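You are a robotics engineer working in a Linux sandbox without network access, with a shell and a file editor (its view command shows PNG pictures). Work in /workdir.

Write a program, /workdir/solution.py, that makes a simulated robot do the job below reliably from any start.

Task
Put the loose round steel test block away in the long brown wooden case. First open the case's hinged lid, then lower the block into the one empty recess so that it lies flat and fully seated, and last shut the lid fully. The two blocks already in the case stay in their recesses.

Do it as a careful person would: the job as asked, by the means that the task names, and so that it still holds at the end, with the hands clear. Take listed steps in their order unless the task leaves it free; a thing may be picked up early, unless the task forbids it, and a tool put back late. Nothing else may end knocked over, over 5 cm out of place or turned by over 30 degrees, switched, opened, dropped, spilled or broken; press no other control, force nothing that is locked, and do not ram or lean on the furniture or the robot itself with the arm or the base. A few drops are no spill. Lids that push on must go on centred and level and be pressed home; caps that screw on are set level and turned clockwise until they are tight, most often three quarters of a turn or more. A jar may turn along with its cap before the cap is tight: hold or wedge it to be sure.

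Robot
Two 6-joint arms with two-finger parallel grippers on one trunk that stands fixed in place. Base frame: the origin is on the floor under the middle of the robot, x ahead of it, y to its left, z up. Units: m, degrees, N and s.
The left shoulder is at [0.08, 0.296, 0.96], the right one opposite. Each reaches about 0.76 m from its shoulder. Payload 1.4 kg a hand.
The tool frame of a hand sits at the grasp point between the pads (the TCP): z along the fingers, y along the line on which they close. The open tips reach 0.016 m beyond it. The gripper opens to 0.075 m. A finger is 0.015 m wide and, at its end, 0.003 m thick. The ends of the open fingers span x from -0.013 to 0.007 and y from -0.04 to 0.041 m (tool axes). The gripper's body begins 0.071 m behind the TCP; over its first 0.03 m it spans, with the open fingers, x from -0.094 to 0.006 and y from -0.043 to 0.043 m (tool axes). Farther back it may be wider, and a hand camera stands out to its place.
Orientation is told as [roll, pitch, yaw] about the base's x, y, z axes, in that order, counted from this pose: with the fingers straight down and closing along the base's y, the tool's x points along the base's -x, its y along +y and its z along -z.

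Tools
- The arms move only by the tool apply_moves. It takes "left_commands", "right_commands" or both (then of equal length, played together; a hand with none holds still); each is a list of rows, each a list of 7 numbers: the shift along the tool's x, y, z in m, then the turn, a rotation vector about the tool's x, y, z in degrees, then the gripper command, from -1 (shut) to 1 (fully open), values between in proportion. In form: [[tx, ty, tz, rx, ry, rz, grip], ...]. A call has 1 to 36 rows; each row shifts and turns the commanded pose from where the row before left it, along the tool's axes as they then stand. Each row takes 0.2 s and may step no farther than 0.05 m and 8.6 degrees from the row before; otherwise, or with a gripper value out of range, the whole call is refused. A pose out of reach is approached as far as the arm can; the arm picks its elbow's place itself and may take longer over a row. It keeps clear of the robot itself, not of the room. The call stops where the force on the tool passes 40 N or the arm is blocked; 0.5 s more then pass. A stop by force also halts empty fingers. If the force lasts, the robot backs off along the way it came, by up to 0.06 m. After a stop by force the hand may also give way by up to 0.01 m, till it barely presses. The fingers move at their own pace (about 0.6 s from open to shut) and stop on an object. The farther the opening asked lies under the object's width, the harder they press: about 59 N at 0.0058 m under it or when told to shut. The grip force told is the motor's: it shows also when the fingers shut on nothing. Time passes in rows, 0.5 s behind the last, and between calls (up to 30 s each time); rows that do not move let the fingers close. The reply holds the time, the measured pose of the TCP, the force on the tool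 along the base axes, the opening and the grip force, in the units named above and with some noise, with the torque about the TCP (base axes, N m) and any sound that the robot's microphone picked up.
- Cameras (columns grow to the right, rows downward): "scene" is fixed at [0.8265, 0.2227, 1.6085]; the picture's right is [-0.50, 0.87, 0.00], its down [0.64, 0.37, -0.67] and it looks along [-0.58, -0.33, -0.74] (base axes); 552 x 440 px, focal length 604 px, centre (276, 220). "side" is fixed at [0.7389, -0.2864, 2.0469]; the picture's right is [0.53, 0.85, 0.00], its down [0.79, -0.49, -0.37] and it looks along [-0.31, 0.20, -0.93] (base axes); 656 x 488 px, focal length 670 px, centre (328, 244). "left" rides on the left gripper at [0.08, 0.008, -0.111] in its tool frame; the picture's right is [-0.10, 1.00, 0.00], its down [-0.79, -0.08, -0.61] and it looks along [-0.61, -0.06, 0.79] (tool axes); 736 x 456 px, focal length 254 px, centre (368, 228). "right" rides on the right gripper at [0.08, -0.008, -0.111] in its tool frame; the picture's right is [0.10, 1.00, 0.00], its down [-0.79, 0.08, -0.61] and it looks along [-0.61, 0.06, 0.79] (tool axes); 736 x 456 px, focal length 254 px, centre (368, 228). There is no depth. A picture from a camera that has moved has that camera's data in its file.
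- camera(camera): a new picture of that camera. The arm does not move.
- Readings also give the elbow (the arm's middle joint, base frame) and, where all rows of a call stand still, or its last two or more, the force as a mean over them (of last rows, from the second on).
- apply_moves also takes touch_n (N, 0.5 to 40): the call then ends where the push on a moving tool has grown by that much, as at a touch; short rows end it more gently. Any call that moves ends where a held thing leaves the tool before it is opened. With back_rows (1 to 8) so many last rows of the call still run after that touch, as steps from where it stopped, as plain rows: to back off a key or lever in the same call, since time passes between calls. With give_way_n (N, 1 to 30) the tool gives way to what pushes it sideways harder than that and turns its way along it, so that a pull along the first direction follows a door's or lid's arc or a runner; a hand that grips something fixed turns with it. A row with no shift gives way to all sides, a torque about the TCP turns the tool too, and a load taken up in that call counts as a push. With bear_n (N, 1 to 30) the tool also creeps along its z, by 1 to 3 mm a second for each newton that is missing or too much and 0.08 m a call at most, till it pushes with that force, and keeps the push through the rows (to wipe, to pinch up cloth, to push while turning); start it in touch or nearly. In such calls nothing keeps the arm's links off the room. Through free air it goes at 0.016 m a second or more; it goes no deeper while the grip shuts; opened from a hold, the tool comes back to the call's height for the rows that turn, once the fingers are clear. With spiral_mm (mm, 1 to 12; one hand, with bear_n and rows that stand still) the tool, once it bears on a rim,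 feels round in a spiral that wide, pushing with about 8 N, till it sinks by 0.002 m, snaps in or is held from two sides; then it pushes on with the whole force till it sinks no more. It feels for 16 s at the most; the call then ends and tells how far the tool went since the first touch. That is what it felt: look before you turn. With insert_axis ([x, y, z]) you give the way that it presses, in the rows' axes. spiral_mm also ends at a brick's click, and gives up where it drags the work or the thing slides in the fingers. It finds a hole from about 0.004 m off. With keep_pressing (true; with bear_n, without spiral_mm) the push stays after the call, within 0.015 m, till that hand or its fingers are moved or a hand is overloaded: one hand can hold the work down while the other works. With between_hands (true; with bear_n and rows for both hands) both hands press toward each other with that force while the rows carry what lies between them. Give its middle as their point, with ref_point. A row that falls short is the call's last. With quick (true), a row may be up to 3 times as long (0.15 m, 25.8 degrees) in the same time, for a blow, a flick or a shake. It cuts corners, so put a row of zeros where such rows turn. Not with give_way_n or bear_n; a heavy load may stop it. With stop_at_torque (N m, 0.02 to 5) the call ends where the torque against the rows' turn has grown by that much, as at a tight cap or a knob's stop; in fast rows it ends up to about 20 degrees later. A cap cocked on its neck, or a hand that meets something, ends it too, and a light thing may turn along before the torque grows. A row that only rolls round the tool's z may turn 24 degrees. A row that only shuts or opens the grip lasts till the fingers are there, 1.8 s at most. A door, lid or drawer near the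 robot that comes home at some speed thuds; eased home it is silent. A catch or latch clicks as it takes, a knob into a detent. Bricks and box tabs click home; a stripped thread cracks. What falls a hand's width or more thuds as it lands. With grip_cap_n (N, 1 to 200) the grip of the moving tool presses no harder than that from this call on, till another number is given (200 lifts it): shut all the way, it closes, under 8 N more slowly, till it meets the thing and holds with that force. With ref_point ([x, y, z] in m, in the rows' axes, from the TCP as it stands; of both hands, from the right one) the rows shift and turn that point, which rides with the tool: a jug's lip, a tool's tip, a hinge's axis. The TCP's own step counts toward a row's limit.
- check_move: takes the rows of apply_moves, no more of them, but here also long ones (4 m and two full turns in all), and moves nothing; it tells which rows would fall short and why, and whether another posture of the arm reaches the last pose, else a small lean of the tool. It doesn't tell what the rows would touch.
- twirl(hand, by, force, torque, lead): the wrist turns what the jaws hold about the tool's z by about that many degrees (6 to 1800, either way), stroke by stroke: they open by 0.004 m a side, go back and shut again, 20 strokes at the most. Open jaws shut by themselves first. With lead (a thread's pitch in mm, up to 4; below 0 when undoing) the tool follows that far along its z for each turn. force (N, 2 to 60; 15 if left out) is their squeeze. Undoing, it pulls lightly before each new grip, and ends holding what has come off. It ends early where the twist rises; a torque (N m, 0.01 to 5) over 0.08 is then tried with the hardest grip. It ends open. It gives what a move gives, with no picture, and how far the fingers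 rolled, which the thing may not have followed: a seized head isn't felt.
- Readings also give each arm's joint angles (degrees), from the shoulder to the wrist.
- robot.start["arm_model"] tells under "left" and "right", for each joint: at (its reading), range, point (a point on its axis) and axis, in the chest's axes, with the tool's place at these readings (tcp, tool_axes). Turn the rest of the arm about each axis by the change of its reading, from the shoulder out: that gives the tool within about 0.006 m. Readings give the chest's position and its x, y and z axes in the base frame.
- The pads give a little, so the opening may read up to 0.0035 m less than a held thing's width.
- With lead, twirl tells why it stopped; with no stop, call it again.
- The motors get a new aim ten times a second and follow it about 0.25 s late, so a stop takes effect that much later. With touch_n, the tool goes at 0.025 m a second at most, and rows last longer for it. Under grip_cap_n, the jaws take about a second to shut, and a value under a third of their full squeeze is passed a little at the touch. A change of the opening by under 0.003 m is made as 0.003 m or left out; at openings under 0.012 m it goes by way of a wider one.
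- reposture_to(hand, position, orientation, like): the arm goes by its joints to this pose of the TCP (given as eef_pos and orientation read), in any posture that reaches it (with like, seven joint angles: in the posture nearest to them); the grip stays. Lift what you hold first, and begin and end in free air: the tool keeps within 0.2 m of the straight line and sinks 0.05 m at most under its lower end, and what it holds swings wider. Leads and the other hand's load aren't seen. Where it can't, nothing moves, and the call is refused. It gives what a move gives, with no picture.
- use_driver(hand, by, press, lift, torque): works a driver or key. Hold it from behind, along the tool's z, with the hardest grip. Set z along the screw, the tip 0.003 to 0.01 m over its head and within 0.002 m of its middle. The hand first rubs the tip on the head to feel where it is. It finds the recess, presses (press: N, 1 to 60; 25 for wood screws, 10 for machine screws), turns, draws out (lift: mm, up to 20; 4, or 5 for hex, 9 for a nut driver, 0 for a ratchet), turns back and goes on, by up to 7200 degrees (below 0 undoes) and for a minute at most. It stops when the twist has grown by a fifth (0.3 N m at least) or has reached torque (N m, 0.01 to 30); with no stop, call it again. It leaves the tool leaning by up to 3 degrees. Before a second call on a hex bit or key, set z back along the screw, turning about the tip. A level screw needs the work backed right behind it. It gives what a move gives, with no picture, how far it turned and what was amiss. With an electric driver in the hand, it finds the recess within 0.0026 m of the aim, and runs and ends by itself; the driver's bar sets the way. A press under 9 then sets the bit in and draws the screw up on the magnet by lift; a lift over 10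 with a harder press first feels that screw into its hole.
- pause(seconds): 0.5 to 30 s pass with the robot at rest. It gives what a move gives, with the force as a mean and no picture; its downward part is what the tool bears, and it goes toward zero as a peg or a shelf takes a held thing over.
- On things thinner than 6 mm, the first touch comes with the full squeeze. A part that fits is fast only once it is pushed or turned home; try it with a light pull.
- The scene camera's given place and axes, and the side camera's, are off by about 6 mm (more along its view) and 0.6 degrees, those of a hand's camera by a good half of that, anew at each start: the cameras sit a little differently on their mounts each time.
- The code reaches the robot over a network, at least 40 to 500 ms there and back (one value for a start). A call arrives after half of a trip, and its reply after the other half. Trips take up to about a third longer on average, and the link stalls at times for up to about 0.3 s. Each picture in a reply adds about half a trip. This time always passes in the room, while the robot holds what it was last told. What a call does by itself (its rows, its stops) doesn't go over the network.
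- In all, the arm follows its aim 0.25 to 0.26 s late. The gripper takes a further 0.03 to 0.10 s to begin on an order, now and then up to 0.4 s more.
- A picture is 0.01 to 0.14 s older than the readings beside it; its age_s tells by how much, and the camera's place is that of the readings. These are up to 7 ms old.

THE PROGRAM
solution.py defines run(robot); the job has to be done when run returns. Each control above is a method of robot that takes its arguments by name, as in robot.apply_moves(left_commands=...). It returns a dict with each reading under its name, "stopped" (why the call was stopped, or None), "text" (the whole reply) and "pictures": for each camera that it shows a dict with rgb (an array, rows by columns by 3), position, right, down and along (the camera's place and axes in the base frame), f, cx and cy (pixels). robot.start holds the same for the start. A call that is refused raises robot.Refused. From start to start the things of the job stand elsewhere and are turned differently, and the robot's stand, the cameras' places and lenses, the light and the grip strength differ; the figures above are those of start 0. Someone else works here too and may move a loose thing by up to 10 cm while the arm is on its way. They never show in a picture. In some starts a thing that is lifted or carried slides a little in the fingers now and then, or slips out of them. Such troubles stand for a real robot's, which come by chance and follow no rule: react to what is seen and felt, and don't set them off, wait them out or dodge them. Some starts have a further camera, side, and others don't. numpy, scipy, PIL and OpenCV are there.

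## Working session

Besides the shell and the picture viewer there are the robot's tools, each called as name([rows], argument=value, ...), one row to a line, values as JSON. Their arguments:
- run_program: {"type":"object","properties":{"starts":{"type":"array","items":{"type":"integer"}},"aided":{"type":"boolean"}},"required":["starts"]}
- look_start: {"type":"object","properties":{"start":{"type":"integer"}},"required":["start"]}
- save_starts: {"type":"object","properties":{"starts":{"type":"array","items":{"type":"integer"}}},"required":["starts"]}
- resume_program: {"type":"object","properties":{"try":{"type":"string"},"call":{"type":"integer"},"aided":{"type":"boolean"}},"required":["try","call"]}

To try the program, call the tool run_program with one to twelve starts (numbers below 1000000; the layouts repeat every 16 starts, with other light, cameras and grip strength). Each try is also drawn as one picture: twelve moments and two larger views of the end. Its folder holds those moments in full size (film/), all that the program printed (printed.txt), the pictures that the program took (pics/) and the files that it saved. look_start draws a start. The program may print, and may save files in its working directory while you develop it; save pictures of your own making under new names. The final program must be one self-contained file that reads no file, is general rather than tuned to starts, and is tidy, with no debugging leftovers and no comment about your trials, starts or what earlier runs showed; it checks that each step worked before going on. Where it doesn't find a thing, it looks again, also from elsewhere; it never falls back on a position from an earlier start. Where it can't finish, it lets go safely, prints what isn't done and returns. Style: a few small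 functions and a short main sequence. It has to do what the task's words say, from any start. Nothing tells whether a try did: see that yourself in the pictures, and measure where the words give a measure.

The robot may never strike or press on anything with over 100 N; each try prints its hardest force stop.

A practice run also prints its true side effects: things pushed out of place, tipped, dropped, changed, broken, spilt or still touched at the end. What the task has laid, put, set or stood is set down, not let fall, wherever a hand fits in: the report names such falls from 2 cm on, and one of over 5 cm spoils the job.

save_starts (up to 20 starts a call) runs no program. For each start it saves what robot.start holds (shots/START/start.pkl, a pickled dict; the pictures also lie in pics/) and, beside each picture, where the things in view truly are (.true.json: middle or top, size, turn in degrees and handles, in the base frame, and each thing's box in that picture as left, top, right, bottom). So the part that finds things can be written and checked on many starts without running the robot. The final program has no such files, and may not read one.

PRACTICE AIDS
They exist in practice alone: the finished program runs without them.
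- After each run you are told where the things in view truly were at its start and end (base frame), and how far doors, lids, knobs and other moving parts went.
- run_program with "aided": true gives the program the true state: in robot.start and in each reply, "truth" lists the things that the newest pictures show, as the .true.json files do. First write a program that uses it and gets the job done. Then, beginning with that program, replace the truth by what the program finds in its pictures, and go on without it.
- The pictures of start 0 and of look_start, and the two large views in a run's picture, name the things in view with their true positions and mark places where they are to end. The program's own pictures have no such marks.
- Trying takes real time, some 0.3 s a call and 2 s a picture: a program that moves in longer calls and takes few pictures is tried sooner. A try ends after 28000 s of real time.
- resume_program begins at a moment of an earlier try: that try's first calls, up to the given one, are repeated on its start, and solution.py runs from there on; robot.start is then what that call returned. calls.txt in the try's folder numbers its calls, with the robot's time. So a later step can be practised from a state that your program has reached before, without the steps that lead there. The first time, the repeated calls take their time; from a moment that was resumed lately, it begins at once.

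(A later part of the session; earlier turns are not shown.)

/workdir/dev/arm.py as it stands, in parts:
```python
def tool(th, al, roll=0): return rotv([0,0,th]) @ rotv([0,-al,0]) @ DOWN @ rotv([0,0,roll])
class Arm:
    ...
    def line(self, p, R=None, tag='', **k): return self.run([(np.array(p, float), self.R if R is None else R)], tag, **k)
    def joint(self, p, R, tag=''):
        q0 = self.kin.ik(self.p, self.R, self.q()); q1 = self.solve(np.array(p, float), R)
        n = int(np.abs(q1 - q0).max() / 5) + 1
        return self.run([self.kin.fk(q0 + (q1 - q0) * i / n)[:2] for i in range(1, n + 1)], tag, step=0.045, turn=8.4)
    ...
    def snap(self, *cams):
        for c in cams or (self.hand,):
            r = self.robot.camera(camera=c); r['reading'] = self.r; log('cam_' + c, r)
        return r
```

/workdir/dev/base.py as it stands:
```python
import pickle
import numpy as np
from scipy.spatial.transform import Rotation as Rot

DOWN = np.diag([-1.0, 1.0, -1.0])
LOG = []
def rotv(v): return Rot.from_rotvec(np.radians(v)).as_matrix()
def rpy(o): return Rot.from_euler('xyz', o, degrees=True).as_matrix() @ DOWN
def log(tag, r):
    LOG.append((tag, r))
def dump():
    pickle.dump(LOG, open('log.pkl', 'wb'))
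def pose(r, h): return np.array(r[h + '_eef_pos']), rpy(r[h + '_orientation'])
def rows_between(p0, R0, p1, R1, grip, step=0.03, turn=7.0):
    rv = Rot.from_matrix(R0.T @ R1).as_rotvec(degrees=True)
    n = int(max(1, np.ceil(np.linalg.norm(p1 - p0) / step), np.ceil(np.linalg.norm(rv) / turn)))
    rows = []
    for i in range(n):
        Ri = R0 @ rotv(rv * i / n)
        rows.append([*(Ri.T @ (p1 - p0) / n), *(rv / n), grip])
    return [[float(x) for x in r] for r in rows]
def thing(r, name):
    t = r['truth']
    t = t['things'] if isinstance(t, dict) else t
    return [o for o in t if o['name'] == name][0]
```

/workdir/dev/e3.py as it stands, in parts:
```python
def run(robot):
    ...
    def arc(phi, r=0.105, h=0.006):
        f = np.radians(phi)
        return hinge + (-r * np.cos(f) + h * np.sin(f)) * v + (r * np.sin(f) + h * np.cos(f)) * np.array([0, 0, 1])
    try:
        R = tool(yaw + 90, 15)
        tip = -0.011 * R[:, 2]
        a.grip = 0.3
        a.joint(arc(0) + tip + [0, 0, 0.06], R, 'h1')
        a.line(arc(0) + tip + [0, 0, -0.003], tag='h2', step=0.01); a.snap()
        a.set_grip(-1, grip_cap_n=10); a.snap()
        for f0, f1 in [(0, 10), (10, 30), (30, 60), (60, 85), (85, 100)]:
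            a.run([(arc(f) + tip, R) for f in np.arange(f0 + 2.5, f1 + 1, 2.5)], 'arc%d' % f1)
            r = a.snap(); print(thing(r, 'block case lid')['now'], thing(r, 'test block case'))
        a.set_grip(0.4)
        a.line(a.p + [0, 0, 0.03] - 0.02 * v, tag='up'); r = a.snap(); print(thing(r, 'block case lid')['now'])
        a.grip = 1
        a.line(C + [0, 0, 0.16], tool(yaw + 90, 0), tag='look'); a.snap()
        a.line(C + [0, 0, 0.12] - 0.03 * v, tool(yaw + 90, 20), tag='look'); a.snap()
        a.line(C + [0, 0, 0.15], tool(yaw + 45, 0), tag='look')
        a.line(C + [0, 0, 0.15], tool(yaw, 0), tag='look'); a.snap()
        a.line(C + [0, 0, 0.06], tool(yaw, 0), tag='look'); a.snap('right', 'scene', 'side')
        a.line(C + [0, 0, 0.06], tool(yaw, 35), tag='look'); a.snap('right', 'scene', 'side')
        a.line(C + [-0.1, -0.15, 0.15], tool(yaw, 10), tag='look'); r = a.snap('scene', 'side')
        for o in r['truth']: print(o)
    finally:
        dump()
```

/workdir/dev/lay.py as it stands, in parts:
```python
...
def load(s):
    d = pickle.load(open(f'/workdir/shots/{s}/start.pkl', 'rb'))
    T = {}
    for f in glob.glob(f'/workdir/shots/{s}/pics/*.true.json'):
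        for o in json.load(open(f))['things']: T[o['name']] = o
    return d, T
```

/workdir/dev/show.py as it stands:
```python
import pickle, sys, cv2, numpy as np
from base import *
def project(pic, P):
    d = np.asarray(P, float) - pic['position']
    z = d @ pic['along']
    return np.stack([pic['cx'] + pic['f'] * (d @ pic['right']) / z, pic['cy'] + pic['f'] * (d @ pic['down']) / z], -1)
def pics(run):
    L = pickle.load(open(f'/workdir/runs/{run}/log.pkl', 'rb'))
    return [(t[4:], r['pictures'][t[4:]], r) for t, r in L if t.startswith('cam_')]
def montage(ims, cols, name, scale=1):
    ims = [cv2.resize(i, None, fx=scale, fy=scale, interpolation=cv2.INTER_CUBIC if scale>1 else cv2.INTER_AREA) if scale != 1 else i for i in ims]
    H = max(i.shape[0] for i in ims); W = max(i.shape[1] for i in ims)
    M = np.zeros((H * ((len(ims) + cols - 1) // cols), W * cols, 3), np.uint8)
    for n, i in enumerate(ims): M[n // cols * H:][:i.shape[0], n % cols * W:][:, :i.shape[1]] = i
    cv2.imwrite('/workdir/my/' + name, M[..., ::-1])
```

```bash
cd /workdir/dev && grep -v '^{' ../runs/004_start7/printed.txt | cut -c1-150 | head -20; python3 -c "
from show import *
P=[p['rgb'] for c,p,r in pics('004_start7') if c=='right']
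montage([i[110:290,240:500] for i in P[:4]],2,'a.png',3)
"
```

```text
h1 3.6 err [ 0.7 -2.2  4. ] [-0.3 -0.4 -0.7] [-0.2, -0.2, 1.3] 0.0489 0.1
h2 5.6 err [ 3.7 -2.6 12. ] [-0.5 -0.8 -0.6] [-0.9, -1.3, 5.1] 0.0489 0.0
grip 9.1 err [ 4.7 -3.1  9.9] [-0.6 -1.2 -0.6] [-1.8, -2.4, 3.5] 0.0 40.6
arc10 10.5 err [-1.6 -4.3 -5.3] [-0.6  0.7 -0.3] [-0.5, -0.9, -1.7] 0.0 40.0
-0.0 {'name': 'test block case', 'centre': [0.422, -0.196, 0.808], 'size': [0.25, 0.096, 0.016], 'yaw': -4.0, 'tilt': 0, 'foot_top_z': [0.8, 0.816]}
arc30 12.8 err [-1.7 -3.9 -5.3] [-0.5  0.8  0. ] [-4.3, -0.5, -2.8] 0.0 40.0
-0.0 {'name': 'test block case', 'centre': [0.422, -0.196, 0.808], 'size': [0.25, 0.096, 0.016], 'yaw': -4.0, 'tilt': 0, 'foot_top_z': [0.8, 0.816]}
arc60 15.9 err [-0.2 -2.4 -1.8] [ 0.   0.2 -0. ] [0.7, -1.0, -1.4] 0.0 39.8
-0.0 {'name': 'test block case', 'centre': [0.422, -0.196, 0.808], 'size': [0.25, 0.096, 0.016], 'yaw': -4.0, 'tilt': 0, 'foot_top_z': [0.8, 0.816]}
arc85 18.6 err [ 0.  -0.7  1.1] [ 0.4 -0.3  0.2] [-7.9, -3.0, -2.4] 0.0 40.4
-0.0 {'name': 'test block case', 'centre': [0.422, -0.196, 0.808], 'size': [0.25, 0.096, 0.016], 'yaw': -4.0, 'tilt': 0, 'foot_top_z': [0.8, 0.816]}
arc100 20.5 err [-1.3 -1.4  1.6] [ 0.3 -0.   0.2] [-8.1, -3.1, -1.5] 0.0 40.6
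-0.0 {'name': 'test block case', 'centre': [0.422, -0.196, 0.808], 'size': [0.25, 0.096, 0.016], 'yaw': -4.0, 'tilt': 0, 'foot_top_z': [0.8, 0.816]}
grip 21.7 err [-0.  -0.8  1.6] [ 0.2 -0.1 -0.1] [-4.0, -1.4, -1.5] 0.053 0.1
up 22.9 err [-1.6  0.4 -8.9] [-0.6  1.1 -0.3] [0.0, -0.5, -2.9] 0.053 0.1
-0.0
look 24.1 err [-1.6  2.5  0.7] [ 0.2 -0.2  0.1] [-7.1, -2.1, -2.9] 0.0749 0.1
look 25.4 err [ 0.8  0.5 -2.7] [-0.5  0.4  0. ] [5.1, 1.3, 0.3] 0.0749 0.0
look 27.7 err [ 0.3 -0.7  0.7] [ 0.5 -0.1  0. ] [-4.9, -2.2, -2.2] 0.0749 0.1
look 29.7 err [ 0.9  1.8 -2. ] [0.  0.1 0.7] [1.5, 0.8, 0.2] 0.0749 0.1
```

View /workdir/my/a.png

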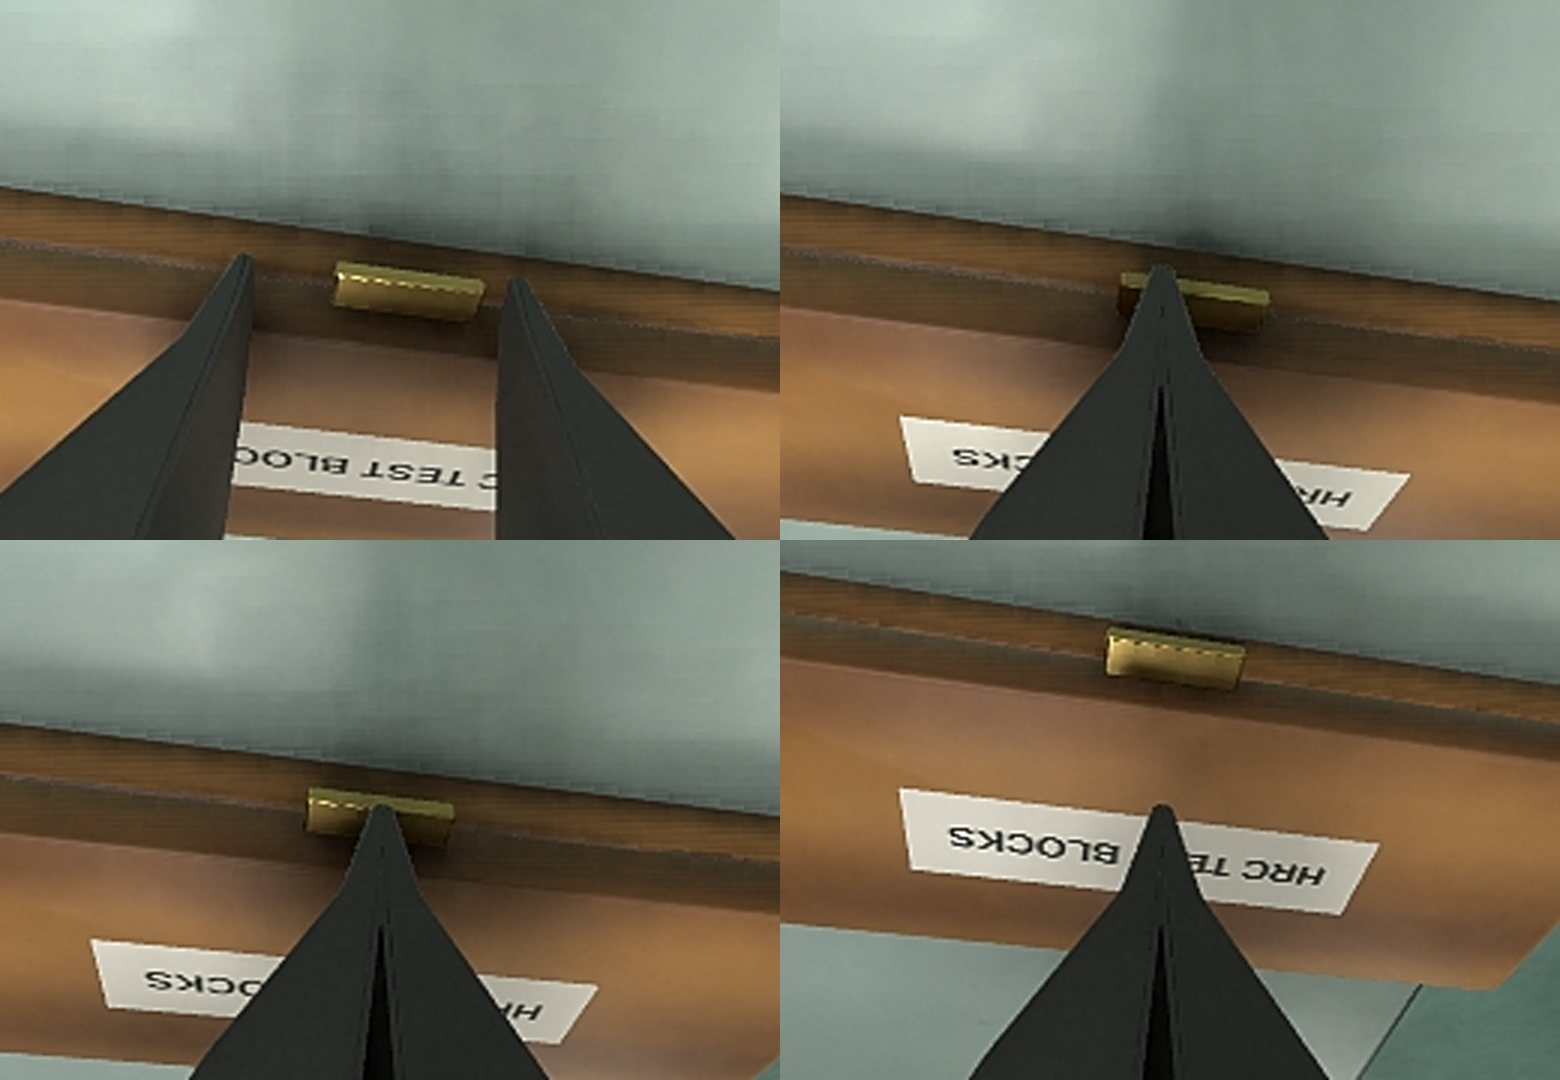

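```bash
cd /workdir/dev && cat >> arm.py <<'EOF'
    def settle(self, p, R=None, tol=0.0015, n=6, tag='settle'):
        R = self.R if R is None else R
        for i in range(n):
            pm, Rm = pose(self.r, self.hand)
            e = p - pm
            if np.linalg.norm(e) < tol: break
            self.line(self.p + 0.8 * e, R, tag='  %s %s' % (tag, np.round(e * 1000, 1)), step=0.01)
        print('  settled', np.round((pose(self.r, self.hand)[0] - p) * 1000, 1))
EOF
python3 - <<'EOF'
s=open('e3.py').read()
s=s.replace("a.line(arc(0) + tip + [0, 0, -0.003], tag='h2', step=0.01); a.snap()","a.line(arc(0) + tip + [0, 0, 0.003], tag='h2', step=0.01); a.settle(arc(0) + tip + 0.002 * u); a.snap()")
s=s.replace("        for o in r['truth']: print(o)\n","        for o in r['truth']:\n            if 'block' in o['name']: print(o)\n")
s=s.replace("arc(f) + tip, R)","arc(f) + tip + 0.002 * u, R)")
s=s.replace("print(thing(r, 'block case lid')['now'], thing(r, 'test block case'))","print(thing(r, 'block case lid')['now'], thing(r, 'test block case')['centre'], thing(r, 'test block case')['tilt'])")
open('e3.py','w').write(s)
EOF
cat base.py kin.py arm.py e3.py > ../solution.py
```

```text
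(no output)
```

run_program(starts=[7], aided=true)

```text
start 7: the program ran to its end; ended at 39 s after 42 calls; force stops 0; side effects: none; picture: runs/005_start7/film.png
truly, at the start (base frame, m): block case lid middle [0.422, -0.196, 0.828], turned to -0.0 degrees (shut 0.0, open 105.0); middle range test block middle [0.409, -0.025, 0.806], turned -176.0 degrees; block case top [0.422, -0.196, 0.807], turned -4.0 degrees; handwheel middle [0.425, 0.35, 1.009], turned to -0.0 degrees (shut -1350.0, open 1560.0); anvil middle [0.428, 0.35, 1.129], slid to -0.0 (shut -0.03, open 0.035); test block case middle [0.422, -0.196, 0.808], turned -4.0 degrees; load lever middle [0.466, 0.211, 0.942], turned to -0.0 degrees (shut 0.0, open 60.0); waste beaker middle [0.485, 0.654, 0.831], turned -140.0 degrees; hardness tester power switch middle [0.328, 0.293, 1.371], turned to 10.0 degrees (shut -10.0, open 10.0); water beaker middle [0.491, 0.716, 0.831], turned -138.0 degrees; bottle cap middle [0.497, 0.77, 0.888], turned -98.0 degrees; chrome electrolyte bottle middle [0.497, 0.77, 0.847], turned -98.0 degrees
truly, at the end (base frame, m): block case lid middle [0.427, -0.121, 0.861], turned to 105.0 degrees (shut 0.0, open 105.0); middle range test block middle [0.409, -0.025, 0.806], turned -176.0 degrees; block case top [0.423, -0.195, 0.807], turned -4.0 degrees; low range test block middle [0.348, -0.191, 0.813], turned -4.0 degrees; handwheel middle [0.425, 0.35, 1.009], turned to -0.0 degrees (shut -1350.0, open 1560.0); test block case middle [0.423, -0.195, 0.808], turned -4.0 degrees; anvil middle [0.428, 0.35, 1.129], slid to -0.0 (shut -0.03, open 0.035); high range test block middle [0.498, -0.2, 0.813], turned -4.0 degrees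; load lever middle [0.466, 0.211, 0.942], turned to -0.0 degrees (shut 0.0, open 60.0); waste beaker middle [0.485, 0.654, 0.831], turned -140.0 degrees; hardness tester power switch middle [0.328, 0.293, 1.371], turned to 10.0 degrees (shut -10.0, open 10.0); magnifying glass middle [0.67, -0.357, 0.809], turned 5.0 degrees; water beaker middle [0.491, 0.716, 0.831], turned -138.0 degrees; bottle cap middle [0.497, 0.77, 0.888], turned -98.0 degrees; chrome electrolyte bottle middle [0.497, 0.77, 0.847], turned -98.0 degrees
truly, parts that move: block case lid turns from 0 (shut) to 105 (open) degrees: -0 at the start, -0 to 105 on the way, 105 at the end; handwheel turns from -1350 (shut) to 1560 (open) degrees: -0 at the start, -0 to -0 on the way, -0 at the end; anvil slides from -30 (shut) to 35 (open) mm: -0 at the start, -0 to -0 on the way, -0 at the end; load lever turns from 0 (shut) to 60 (open) degrees: -0 at the start, -0 to -0 on the way, -0 at the end; hardness tester power switch turns from -10 (shut) to 10 (open) degrees: 10 at the start, 10 to 10 on the way, 10 at the end
.  -3.3 -1.8] [1.7, -4.3, 10.0] 0.0489 0.1
  settle [-3.5  3.2 -2.5] 9.2 err [ 17.5 -15.8  21.1] [-2.4 -3.8 -1.9] [2.1, -4.9, 11.5] 0.0489 0.0
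  settle [-3.3  3.2 -2.5] 10.0 err [ 20.1 -18.   23.2] [-2.9 -4.4 -1.7] [3.0, -5.7, 12.8] 0.0489 0.0
  settled [ 3.2 -2.9  2.6]
grip 12.5 err [ 12.6 -18.3  20.3] [-3.5 -3.2 -1.9] [-2.3, -5.0, 10.3] 0.0299 12.1
arc10 14.2 err [-3.3 -6.  -3.4] [-1.5  0.5 -0.5] [-2.8, -0.9, -2.7] 0.0299 12.2
7.3 [0.423, -0.195, 0.808] 0
arc30 16.4 err [-3.6 -9.7 -7.8] [-1.6  1.6 -0.8] [-0.3, -1.4, -1.3] 0.0299 12.6
23.8 [0.423, -0.195, 0.808] 0
arc60 19.5 err [ -4.1 -10.4  -2.4] [-2.1  1.1 -1.1] [-6.7, -2.5, -2.9] 0.0299 12.6
54.8 [0.423, -0.195, 0.808] 0
arc85 22.2 err [-5.  -7.5  2.3] [-1.3  0.7 -0.7] [-5.4, -2.0, -0.7] 0.0299 11.4
81.5 [0.423, -0.195, 0.808] 0
arc100 24.1 err [-5.3 -4.7  3.4] [-0.7  0.7 -0.3] [-8.4, -4.0, -3.2] 0.0299 11.1
98.1 [0.423, -0.195, 0.808] 0
grip 25.2 err [-2.  -2.8  3.6] [-0.1  0.  -0.3] [-3.5, -1.3, -0.2] 0.0528 0.1
up 26.1 err [-2.8 -0.3 -8.4] [-0.6  1.1 -0.1] [0.0, 0.8, -2.3] 0.0528 0.1
105.0
look 27.4 err [0.8 1.8 1.1] [ 0.7 -0.6 -0.2] [-1.4, 0.3, 0.6] 0.0746 0.2
look 28.7 err [-0.4 -0.8 -4.4] [-0.5  0.6  0. ] [3.4, 1.4, 0.3] 0.0746 0.1
look 31.0 err [-0.5 -0.9  0.2] [ 0.6 -0.  -0.1] [-6.2, -1.3, -3.0] 0.0746 0.1
look 33.2 err [ 0.3  0.4 -2.2] [0.  0.1 0.6] [-4.9, -0.9, -0.9] 0.0746 0.0
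look 34.4 err [2.7 1.2 4.4] [ 0.2 -0.9  0.5] [0.2, 0.3, 2.3] 0.0746 0.0
look 36.3 err [ 0.6  0.  -3.6] [-0.1  0.7 -0. ] [2.0, 0.7, -0.6] 0.0746 0.1
look 38.6 err [-1.7  3.5 -2.8] [-0.1  0.5 -0. ] [-5.1, 1.4, -3.2] 0.0746 0.0
{'name': 'block case lid', 'centre': [0.427, -0.121, 0.861], 'handles': [[0.428, -0.113, 0.916]], 'moves': 'turns', 'axis': [-1.0, 0.06, 0.0], 'pivot': [0.426, -0.146, 0.816], 'now': 105.0, 'shut_open': [0.0, 105.0]}
{'name': 'middle range test block', 'centre': [0.409, -0.025, 0.806], 'size': [0.064, 0.064, 0.012], 'yaw': -176.0, 'tilt': 0, 'foot_top_z': [0.8, 0.812]}
{'name': 'block case', 'top': [0.423, -0.195, 0.807], 'size': [0.236, 0.082], 'yaw': -4.0}
{'name': 'low range test block', 'centre': [0.348, -0.191, 0.813], 'size': [0.064, 0.064, 0.012], 'yaw': -4.0, 'tilt': 0, 'foot_top_z': [0.807, 0.819]}
{'name': 'test block case', 'centre': [0.423, -0.195, 0.808], 'size': [0.25, 0.096, 0.016], 'yaw': -4.0, 'tilt': 0, 'foot_top_z': [0.8, 0.816]}
{'name': 'high range test block', 'centre': [0.498, -0.2, 0.813], 'size': [0.064, 0.064, 0.012], 'yaw': -4.0, 'tilt': 0, 'foot_top_z': [0.807, 0.819]}
```

```bash
cd /workdir/dev && grep -v '^{' ../runs/005_start7/printed.txt | cut -c1-150 | head -8; python3 -c "
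from show import *
P=[p['rgb'] for c,p,r in pics('005_start7') if c=='right']
print(len(P))
montage([P[i] for i in (1,8,9,10,11,12)],2,'a.png',1)
"
```

```text
h1 3.6 err [ 0.7 -2.2  4. ] [-0.3 -0.4 -0.7] [-0.2, -0.2, 1.3] 0.0489 0.1
h2 5.4 err [ 3.3 -2.5  7.3] [-0.3 -0.7 -0.7] [2.9, -0.7, 3.2] 0.0489 0.0
  settle [ -1.3   2.4 -10.3] 6.1 err [ 5.7 -4.9 12.3] [-0.7 -1.2 -0.8] [2.7, -0.7, 7.2] 0.0489 0.0
  settle [-2.6  2.9 -7.1] 6.9 err [ 9.2 -8.  15.3] [-1.1 -1.8 -1.1] [2.0, -2.3, 7.4] 0.0489 0.0
  settle [-4.1  3.7 -4.4] 7.7 err [ 12.1 -10.8  17.3] [-1.5 -2.5 -1.5] [1.3, -3.9, 9.4] 0.0489 0.1
  settle [-3.7  3.6 -2.9] 8.5 err [ 14.9 -13.2  19.2] [-2.  -3.3 -1.8] [1.7, -4.3, 10.0] 0.0489 0.1
  settle [-3.5  3.2 -2.5] 9.2 err [ 17.5 -15.8  21.1] [-2.4 -3.8 -1.9] [2.1, -4.9, 11.5] 0.0489 0.0
  settle [-3.3  3.2 -2.5] 10.0 err [ 20.1 -18.   23.2] [-2.9 -4.4 -1.7] [3.0, -5.7, 12.8] 0.0489 0.0
13
```

View /workdir/my/a.png

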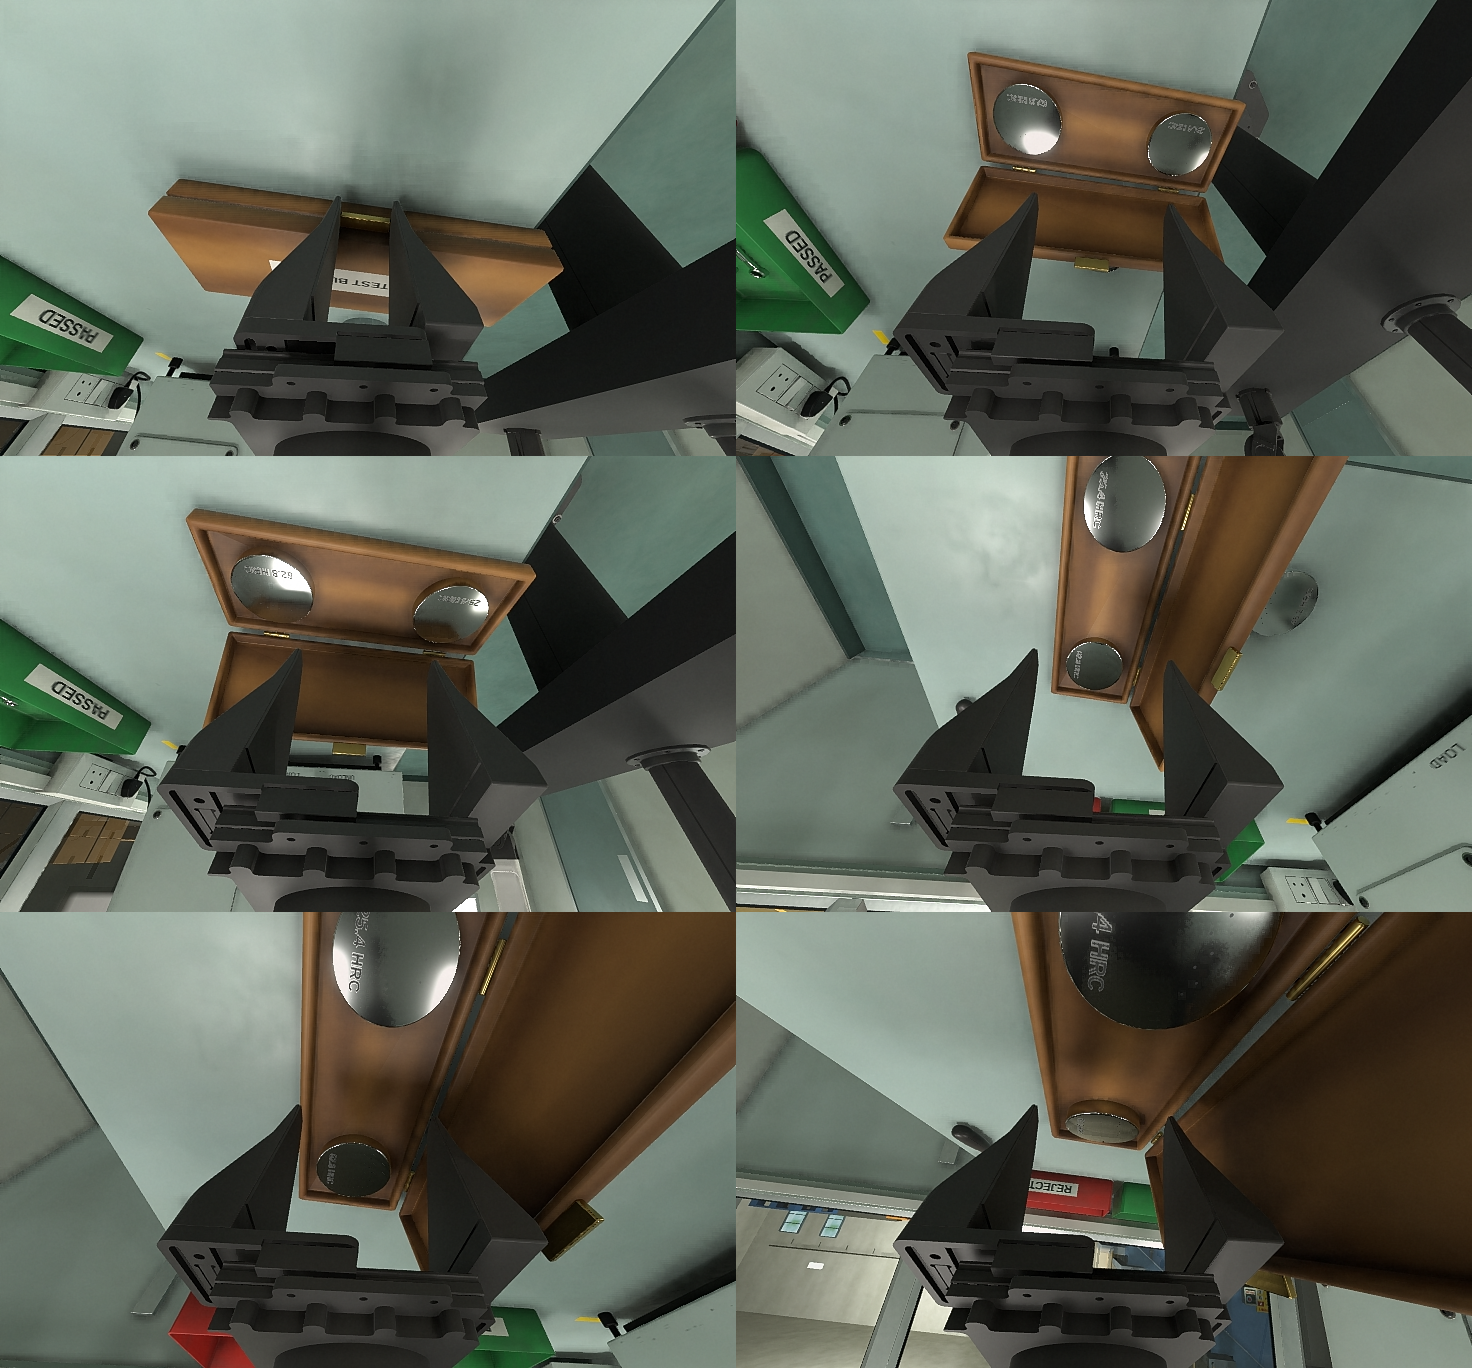

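```bash
cd /workdir/dev && python3 -c "
from show import *
A=pics('005_start7')
P=[p['rgb'] for c,p,r in A if c=='right']
g=lambda i:np.uint8(255*(i/255.)**0.6)
ims=[g(P[9][40:240,170:550]),g(P[12][60:260,220:600])]
S=[(c,p) for c,p,r in A if c!='right']
for c,p in S[-2:]:
    x,y=project(p,[0.423,-0.18,0.83]).astype(int); ims.append(g(p['rgb'][max(0,y-100):y+100,max(0,x-190):x+190]))
montage(ims,2,'a.png',2.4)
"
```

```text
(no output)
```

View /workdir/my/a.png

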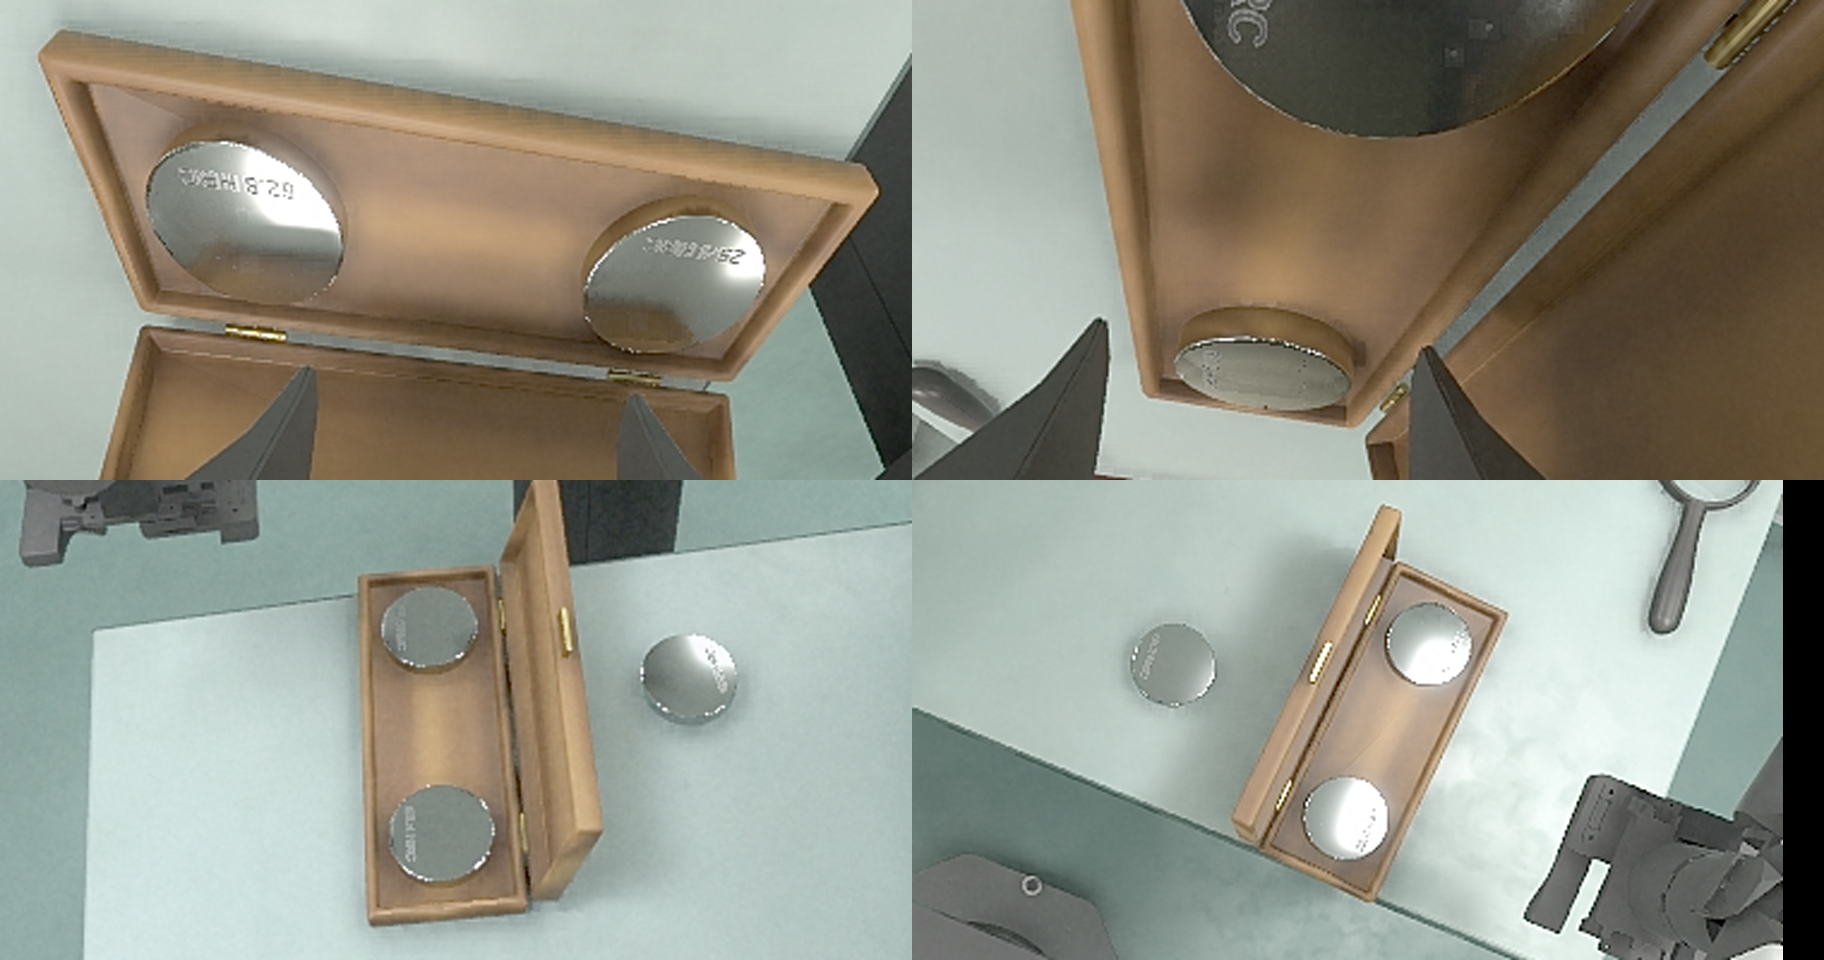

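```bash
cd /workdir/dev && cat > e4.py <<'EOF'
def run(robot):
    r = robot.start; log('start', r)
    a = Arm(robot, 'right'); b = Arm(robot, 'left')
    try:
        b.joint([0.30, 0.20, 1.0], tool(-20, 30), 'l0')
        b.joint([0.37, 0.10, 1.03], tool(-65, 72), 'l1')
        P = np.array([0.39, -0.09, 0.89])
        for th, g in [(25, 1), (25, -1), (70, -1), (115, -1), (115, 1), (25, 1), (-20, 1), (-65, 1)]:
            a.grip = g
            a.joint(P, tool(th, 0), 'r'); a.snap('left')
        a.snap('scene', 'side')
    finally:
        dump()
EOF
cat base.py kin.py arm.py e4.py > ../solution.py
```

```text
(no output)
```

run_program(starts=[2])

```text
start 2: the program ran to its end; ended at 34 s after 20 calls; force stops 0; side effects: none; picture: runs/006_start2/film.png
truly, at the start (base frame, m): block case lid middle [0.488, -0.13, 0.828], turned to -0.0 degrees (shut 0.0, open 105.0); middle range test block middle [0.581, 0.139, 0.806], turned 115.0 degrees; block case top [0.487, -0.131, 0.807], turned 130.0 degrees; test block case middle [0.487, -0.131, 0.808], turned 130.0 degrees; magnifying glass middle [0.531, -0.346, 0.809], turned -40.0 degrees
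truly, at the end (base frame, m): block case lid middle [0.488, -0.13, 0.828], turned to -0.0 degrees (shut 0.0, open 105.0); middle range test block middle [0.581, 0.139, 0.806], turned 115.0 degrees; block case top [0.487, -0.131, 0.807], turned 130.0 degrees; test block case middle [0.487, -0.131, 0.808], turned 130.0 degrees; magnifying glass middle [0.531, -0.346, 0.809], turned -40.0 degrees
truly, parts that move: block case lid turns from 0 (shut) to 105 (open) degrees: -0 at the start, -0 to -0 on the way, -0 at the end
l0 2.4 err [-0.7 -3.1  0.9] [-0.2  0.3 -0. ] [3.1, -1.7, 2.4] 0.075 0.1
l1 5.5 err [ 0.4 -0.5  2.9] [ 0.1 -0.2  0.2] [0.1, -0.5, 3.1] 0.075 0.1
r 8.1 err [-3.  -1.5  3.7] [-0.1  0.2 -0.7] [-5.8, -5.6, -1.6] 0.075 0.0
r 10.4 err [-1.3 -0.7  3.3] [ 0.1  0.  -0.3] [-2.2, -1.9, -0.8] 0.0 41.0
r 13.8 err [-0.1 -1.5 -4.4] [-0.3  0.5 -0.7] [4.8, 2.6, 0.1] 0.0 41.4
r 17.4 err [ 0.8 -1.7 -4.5] [-0.3  0.4 -0.7] [6.4, 5.1, 0.6] 0.0 40.7
r 19.7 err [ 0.4 -1.3 -4.7] [-0.3  0.4 -0.3] [3.0, 2.7, -2.0] 0.075 0.0
r 24.8 err [-0.8 -0.3  2.4] [ 0.2 -0.4  0.7] [1.9, 0.8, -0.7] 0.075 0.1
r 28.3 err [-1.3  1.2 -4.8] [-0.4  0.5  0.7] [1.4, 2.3, -0.3] 0.075 0.0
r 32.0 err [-0.1  0.7 -2.9] [-0.3  0.3  0.6] [6.9, 3.7, 0.0] 0.075 0.1
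```

```bash
cd /workdir/dev && python3 -c "
from show import *
L=pickle.load(open('../runs/006_start2/log.pkl','rb'))
ims=[];last=None
for t,r in L:
    if t=='r': last=r
    if t=='cam_left':
        p=r['pictures']['left']; P,R=pose(last,'right')
        # rectify on a vertical plane through the TCP facing the camera, 2.5 px/mm
        n=P-p['position']; n[2]=0; n/=np.linalg.norm(n)
        ex=max([R[:,0],-R[:,0],R[:,1],-R[:,1]],key=lambda a:a@np.cross(n,[0,0,1]))
        X,Z=np.meshgrid(np.arange(-125,125,.5)/1000,np.arange(190,-40,-.5)/1000)
        W=P+X[...,None]*ex-Z[...,None]*R[:,2]
        uv=project(p,W).astype(np.float32)
        im=cv2.remap(np.uint8(255*(p['rgb']/255.)**0.55),uv[...,0],uv[...,1],cv2.INTER_CUBIC)
        for k in range(-120,121,20): cv2.line(im,(250+2*k,450),(250+2*k,459),(255,0,0)); 
        for k in range(-20,190,20): cv2.line(im,(0,380-2*k),(9,380-2*k),(255,0,0))
        cv2.drawMarker(im,(250,380),(255,0,0),cv2.MARKER_CROSS,8)
        print(np.round(R.T@ex,1),np.round(R.T@(p['position']-P),3))
        ims.append(im)
montage([ims[i] for i in (0,1,3,4,6,7)],3,'a.png',1.2)
"
```

```text
[ 1.  0. -0.] [-0.069  0.312 -0.097]
[ 1.  0. -0.] [-0.07   0.311 -0.096]
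[ 0.  1. -0.] [-0.268  0.175 -0.106]
[-0.  1. -0.] [-0.313 -0.065 -0.106]
[-0.  1.  0.] [-0.312 -0.068 -0.106]
[1. 0. 0.] [-0.075  0.31  -0.097]
[ 1. -0. -0.] [ 0.166  0.27  -0.106]
[ 0. -1.  0.] [ 0.309  0.072 -0.103]
```

View /workdir/my/a.png

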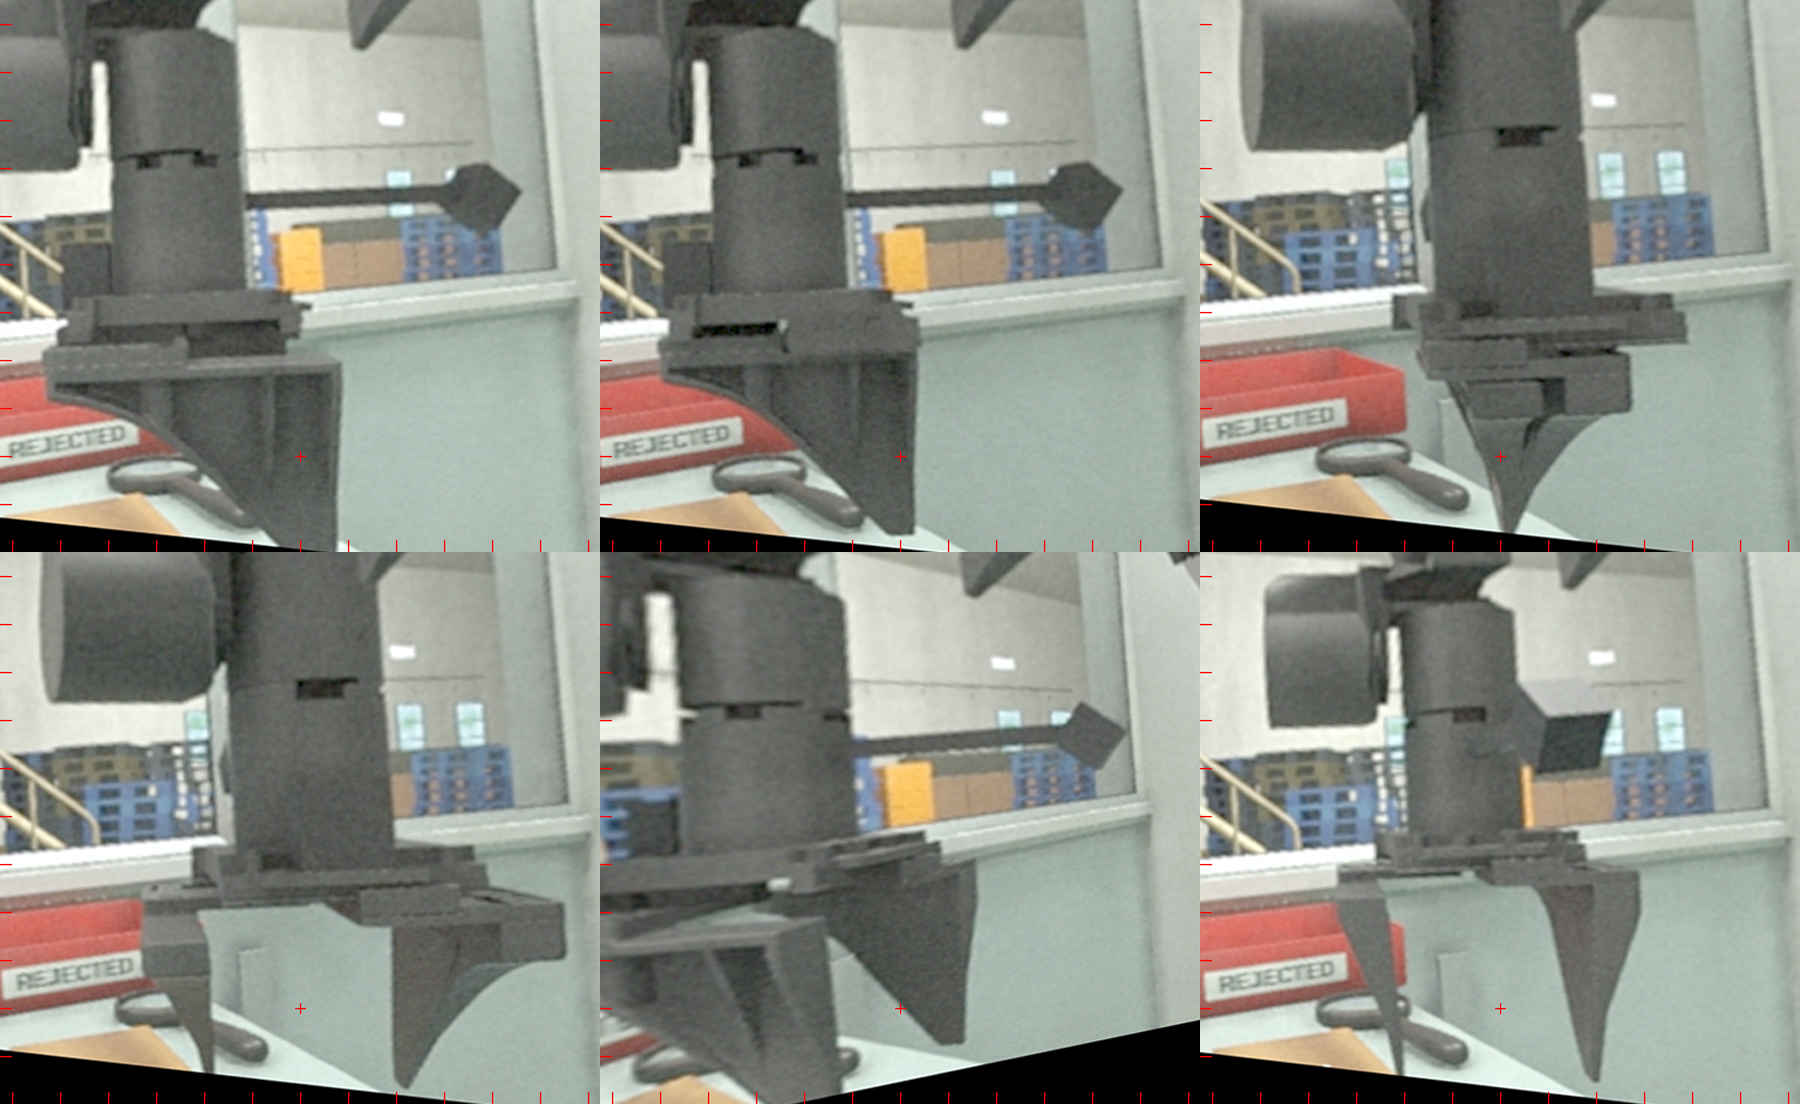

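```bash
cd /workdir/dev && sed -n 8,24p ../runs/005_start7/calls.txt | tr '\n' ';'; cat > e5.py <<'EOF'
def run(robot):
    print([k for k in robot.start if not k.startswith(('left','right'))])
    r = robot.camera(camera='scene'); print(thing(r, 'block case lid')['now'])
    r = robot.apply_moves(right_commands=[[0,0,0,0,0,0,0.3]]); print([l for l in r['text'].split('\n') if not l.startswith(('left','right_','chest'))], [k for k in r if not k.startswith(('left','right'))])
    for i in range(3):
        r = robot.camera(camera='scene'); print(thing(r, 'block case lid')['now'])
        robot.pause(seconds=2)
EOF
cat base.py e5.py > ../solution.py
```

```text
8 10.0 s apply_moves;9 10.1 s camera;10 12.5 s apply_moves;11 12.6 s camera;12 14.2 s apply_moves;13 14.2 s camera;14 16.4 s apply_moves;15 16.5 s camera;16 19.5 s apply_moves;17 19.6 s camera;18 22.2 s apply_moves;19 22.3 s camera;20 24.1 s apply_moves;21 24.2 s camera;22 25.2 s apply_moves;23 26.1 s apply_moves;24 26.2 s camera;
```

resume_program(try="005_start7", call=16, aided=true)

```text
start 7: the program ran to its end; ended at 29 s after 8 calls; force stops 0; side effects: none; picture: runs/007_start7/film.png
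truly, at the start (base frame, m): block case lid middle [0.422, -0.196, 0.828], turned to -0.0 degrees (shut 0.0, open 105.0); middle range test block middle [0.409, -0.025, 0.806], turned -176.0 degrees; block case top [0.422, -0.196, 0.807], turned -4.0 degrees; handwheel middle [0.425, 0.35, 1.009], turned to -0.0 degrees (shut -1350.0, open 1560.0); anvil middle [0.428, 0.35, 1.129], slid to -0.0 (shut -0.03, open 0.035); test block case middle [0.422, -0.196, 0.808], turned -4.0 degrees; load lever middle [0.466, 0.211, 0.942], turned to -0.0 degrees (shut 0.0, open 60.0); waste beaker middle [0.485, 0.654, 0.831], turned -140.0 degrees; hardness tester power switch middle [0.328, 0.293, 1.371], turned to 10.0 degrees (shut -10.0, open 10.0); water beaker middle [0.491, 0.716, 0.831], turned -138.0 degrees; bottle cap middle [0.497, 0.77, 0.888], turned -98.0 degrees; chrome electrolyte bottle middle [0.497, 0.77, 0.847], turned -98.0 degrees
truly, at the end (base frame, m): block case lid middle [0.423, -0.195, 0.828], turned to -0.0 degrees (shut 0.0, open 105.0); middle range test block middle [0.409, -0.025, 0.806], turned -176.0 degrees; block case top [0.423, -0.195, 0.807], turned -4.0 degrees; test block case middle [0.423, -0.195, 0.808], turned -4.0 degrees; handwheel middle [0.425, 0.35, 1.009], turned to -0.0 degrees (shut -1350.0, open 1560.0); anvil middle [0.428, 0.35, 1.129], slid to -0.0 (shut -0.03, open 0.035); magnifying glass middle [0.67, -0.357, 0.809], turned 5.0 degrees; load lever middle [0.466, 0.211, 0.942], turned to -0.0 degrees (shut 0.0, open 60.0); waste beaker middle [0.485, 0.654, 0.831], turned -140.0 degrees; hardness tester power switch middle [0.328, 0.293, 1.371], turned to 10.0 degrees (shut -10.0, open 10.0); water beaker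 middle [0.491, 0.716, 0.831], turned -138.0 degrees; bottle cap middle [0.497, 0.77, 0.888], turned -98.0 degrees; chrome electrolyte bottle middle [0.497, 0.77, 0.847], turned -98.0 degrees
truly, parts that move: block case lid turns from 0 (shut) to 105 (open) degrees: -0 at the start, -0 to 54.8 on the way, -0 at the end; handwheel turns from -1350 (shut) to 1560 (open) degrees: -0 at the start, -0 to -0 on the way, -0 at the end; anvil slides from -30 (shut) to 35 (open) mm: -0 at the start, -0 to -0 on the way, -0 at the end; load lever turns from 0 (shut) to 60 (open) degrees: -0 at the start, -0 to -0 on the way, -0 at the end; hardness tester power switch turns from -10 (shut) to 10 (open) degrees: 10 at the start, 10 to 10 on the way, 10 at the end
['stopped', 'text', 'time', 'chest position', 'chest axes', 'truth', 'pictures', 'arm_model']
54.8
['time: 20.6', "right joints allow a turn about the tool's z of: [200.0, -40.0]", 'heard: thud'] ['stopped', 'text', 'time', 'chest position', 'chest axes', 'heard', 'truth', 'pictures']
-0.0
-0.0
-0.0
```

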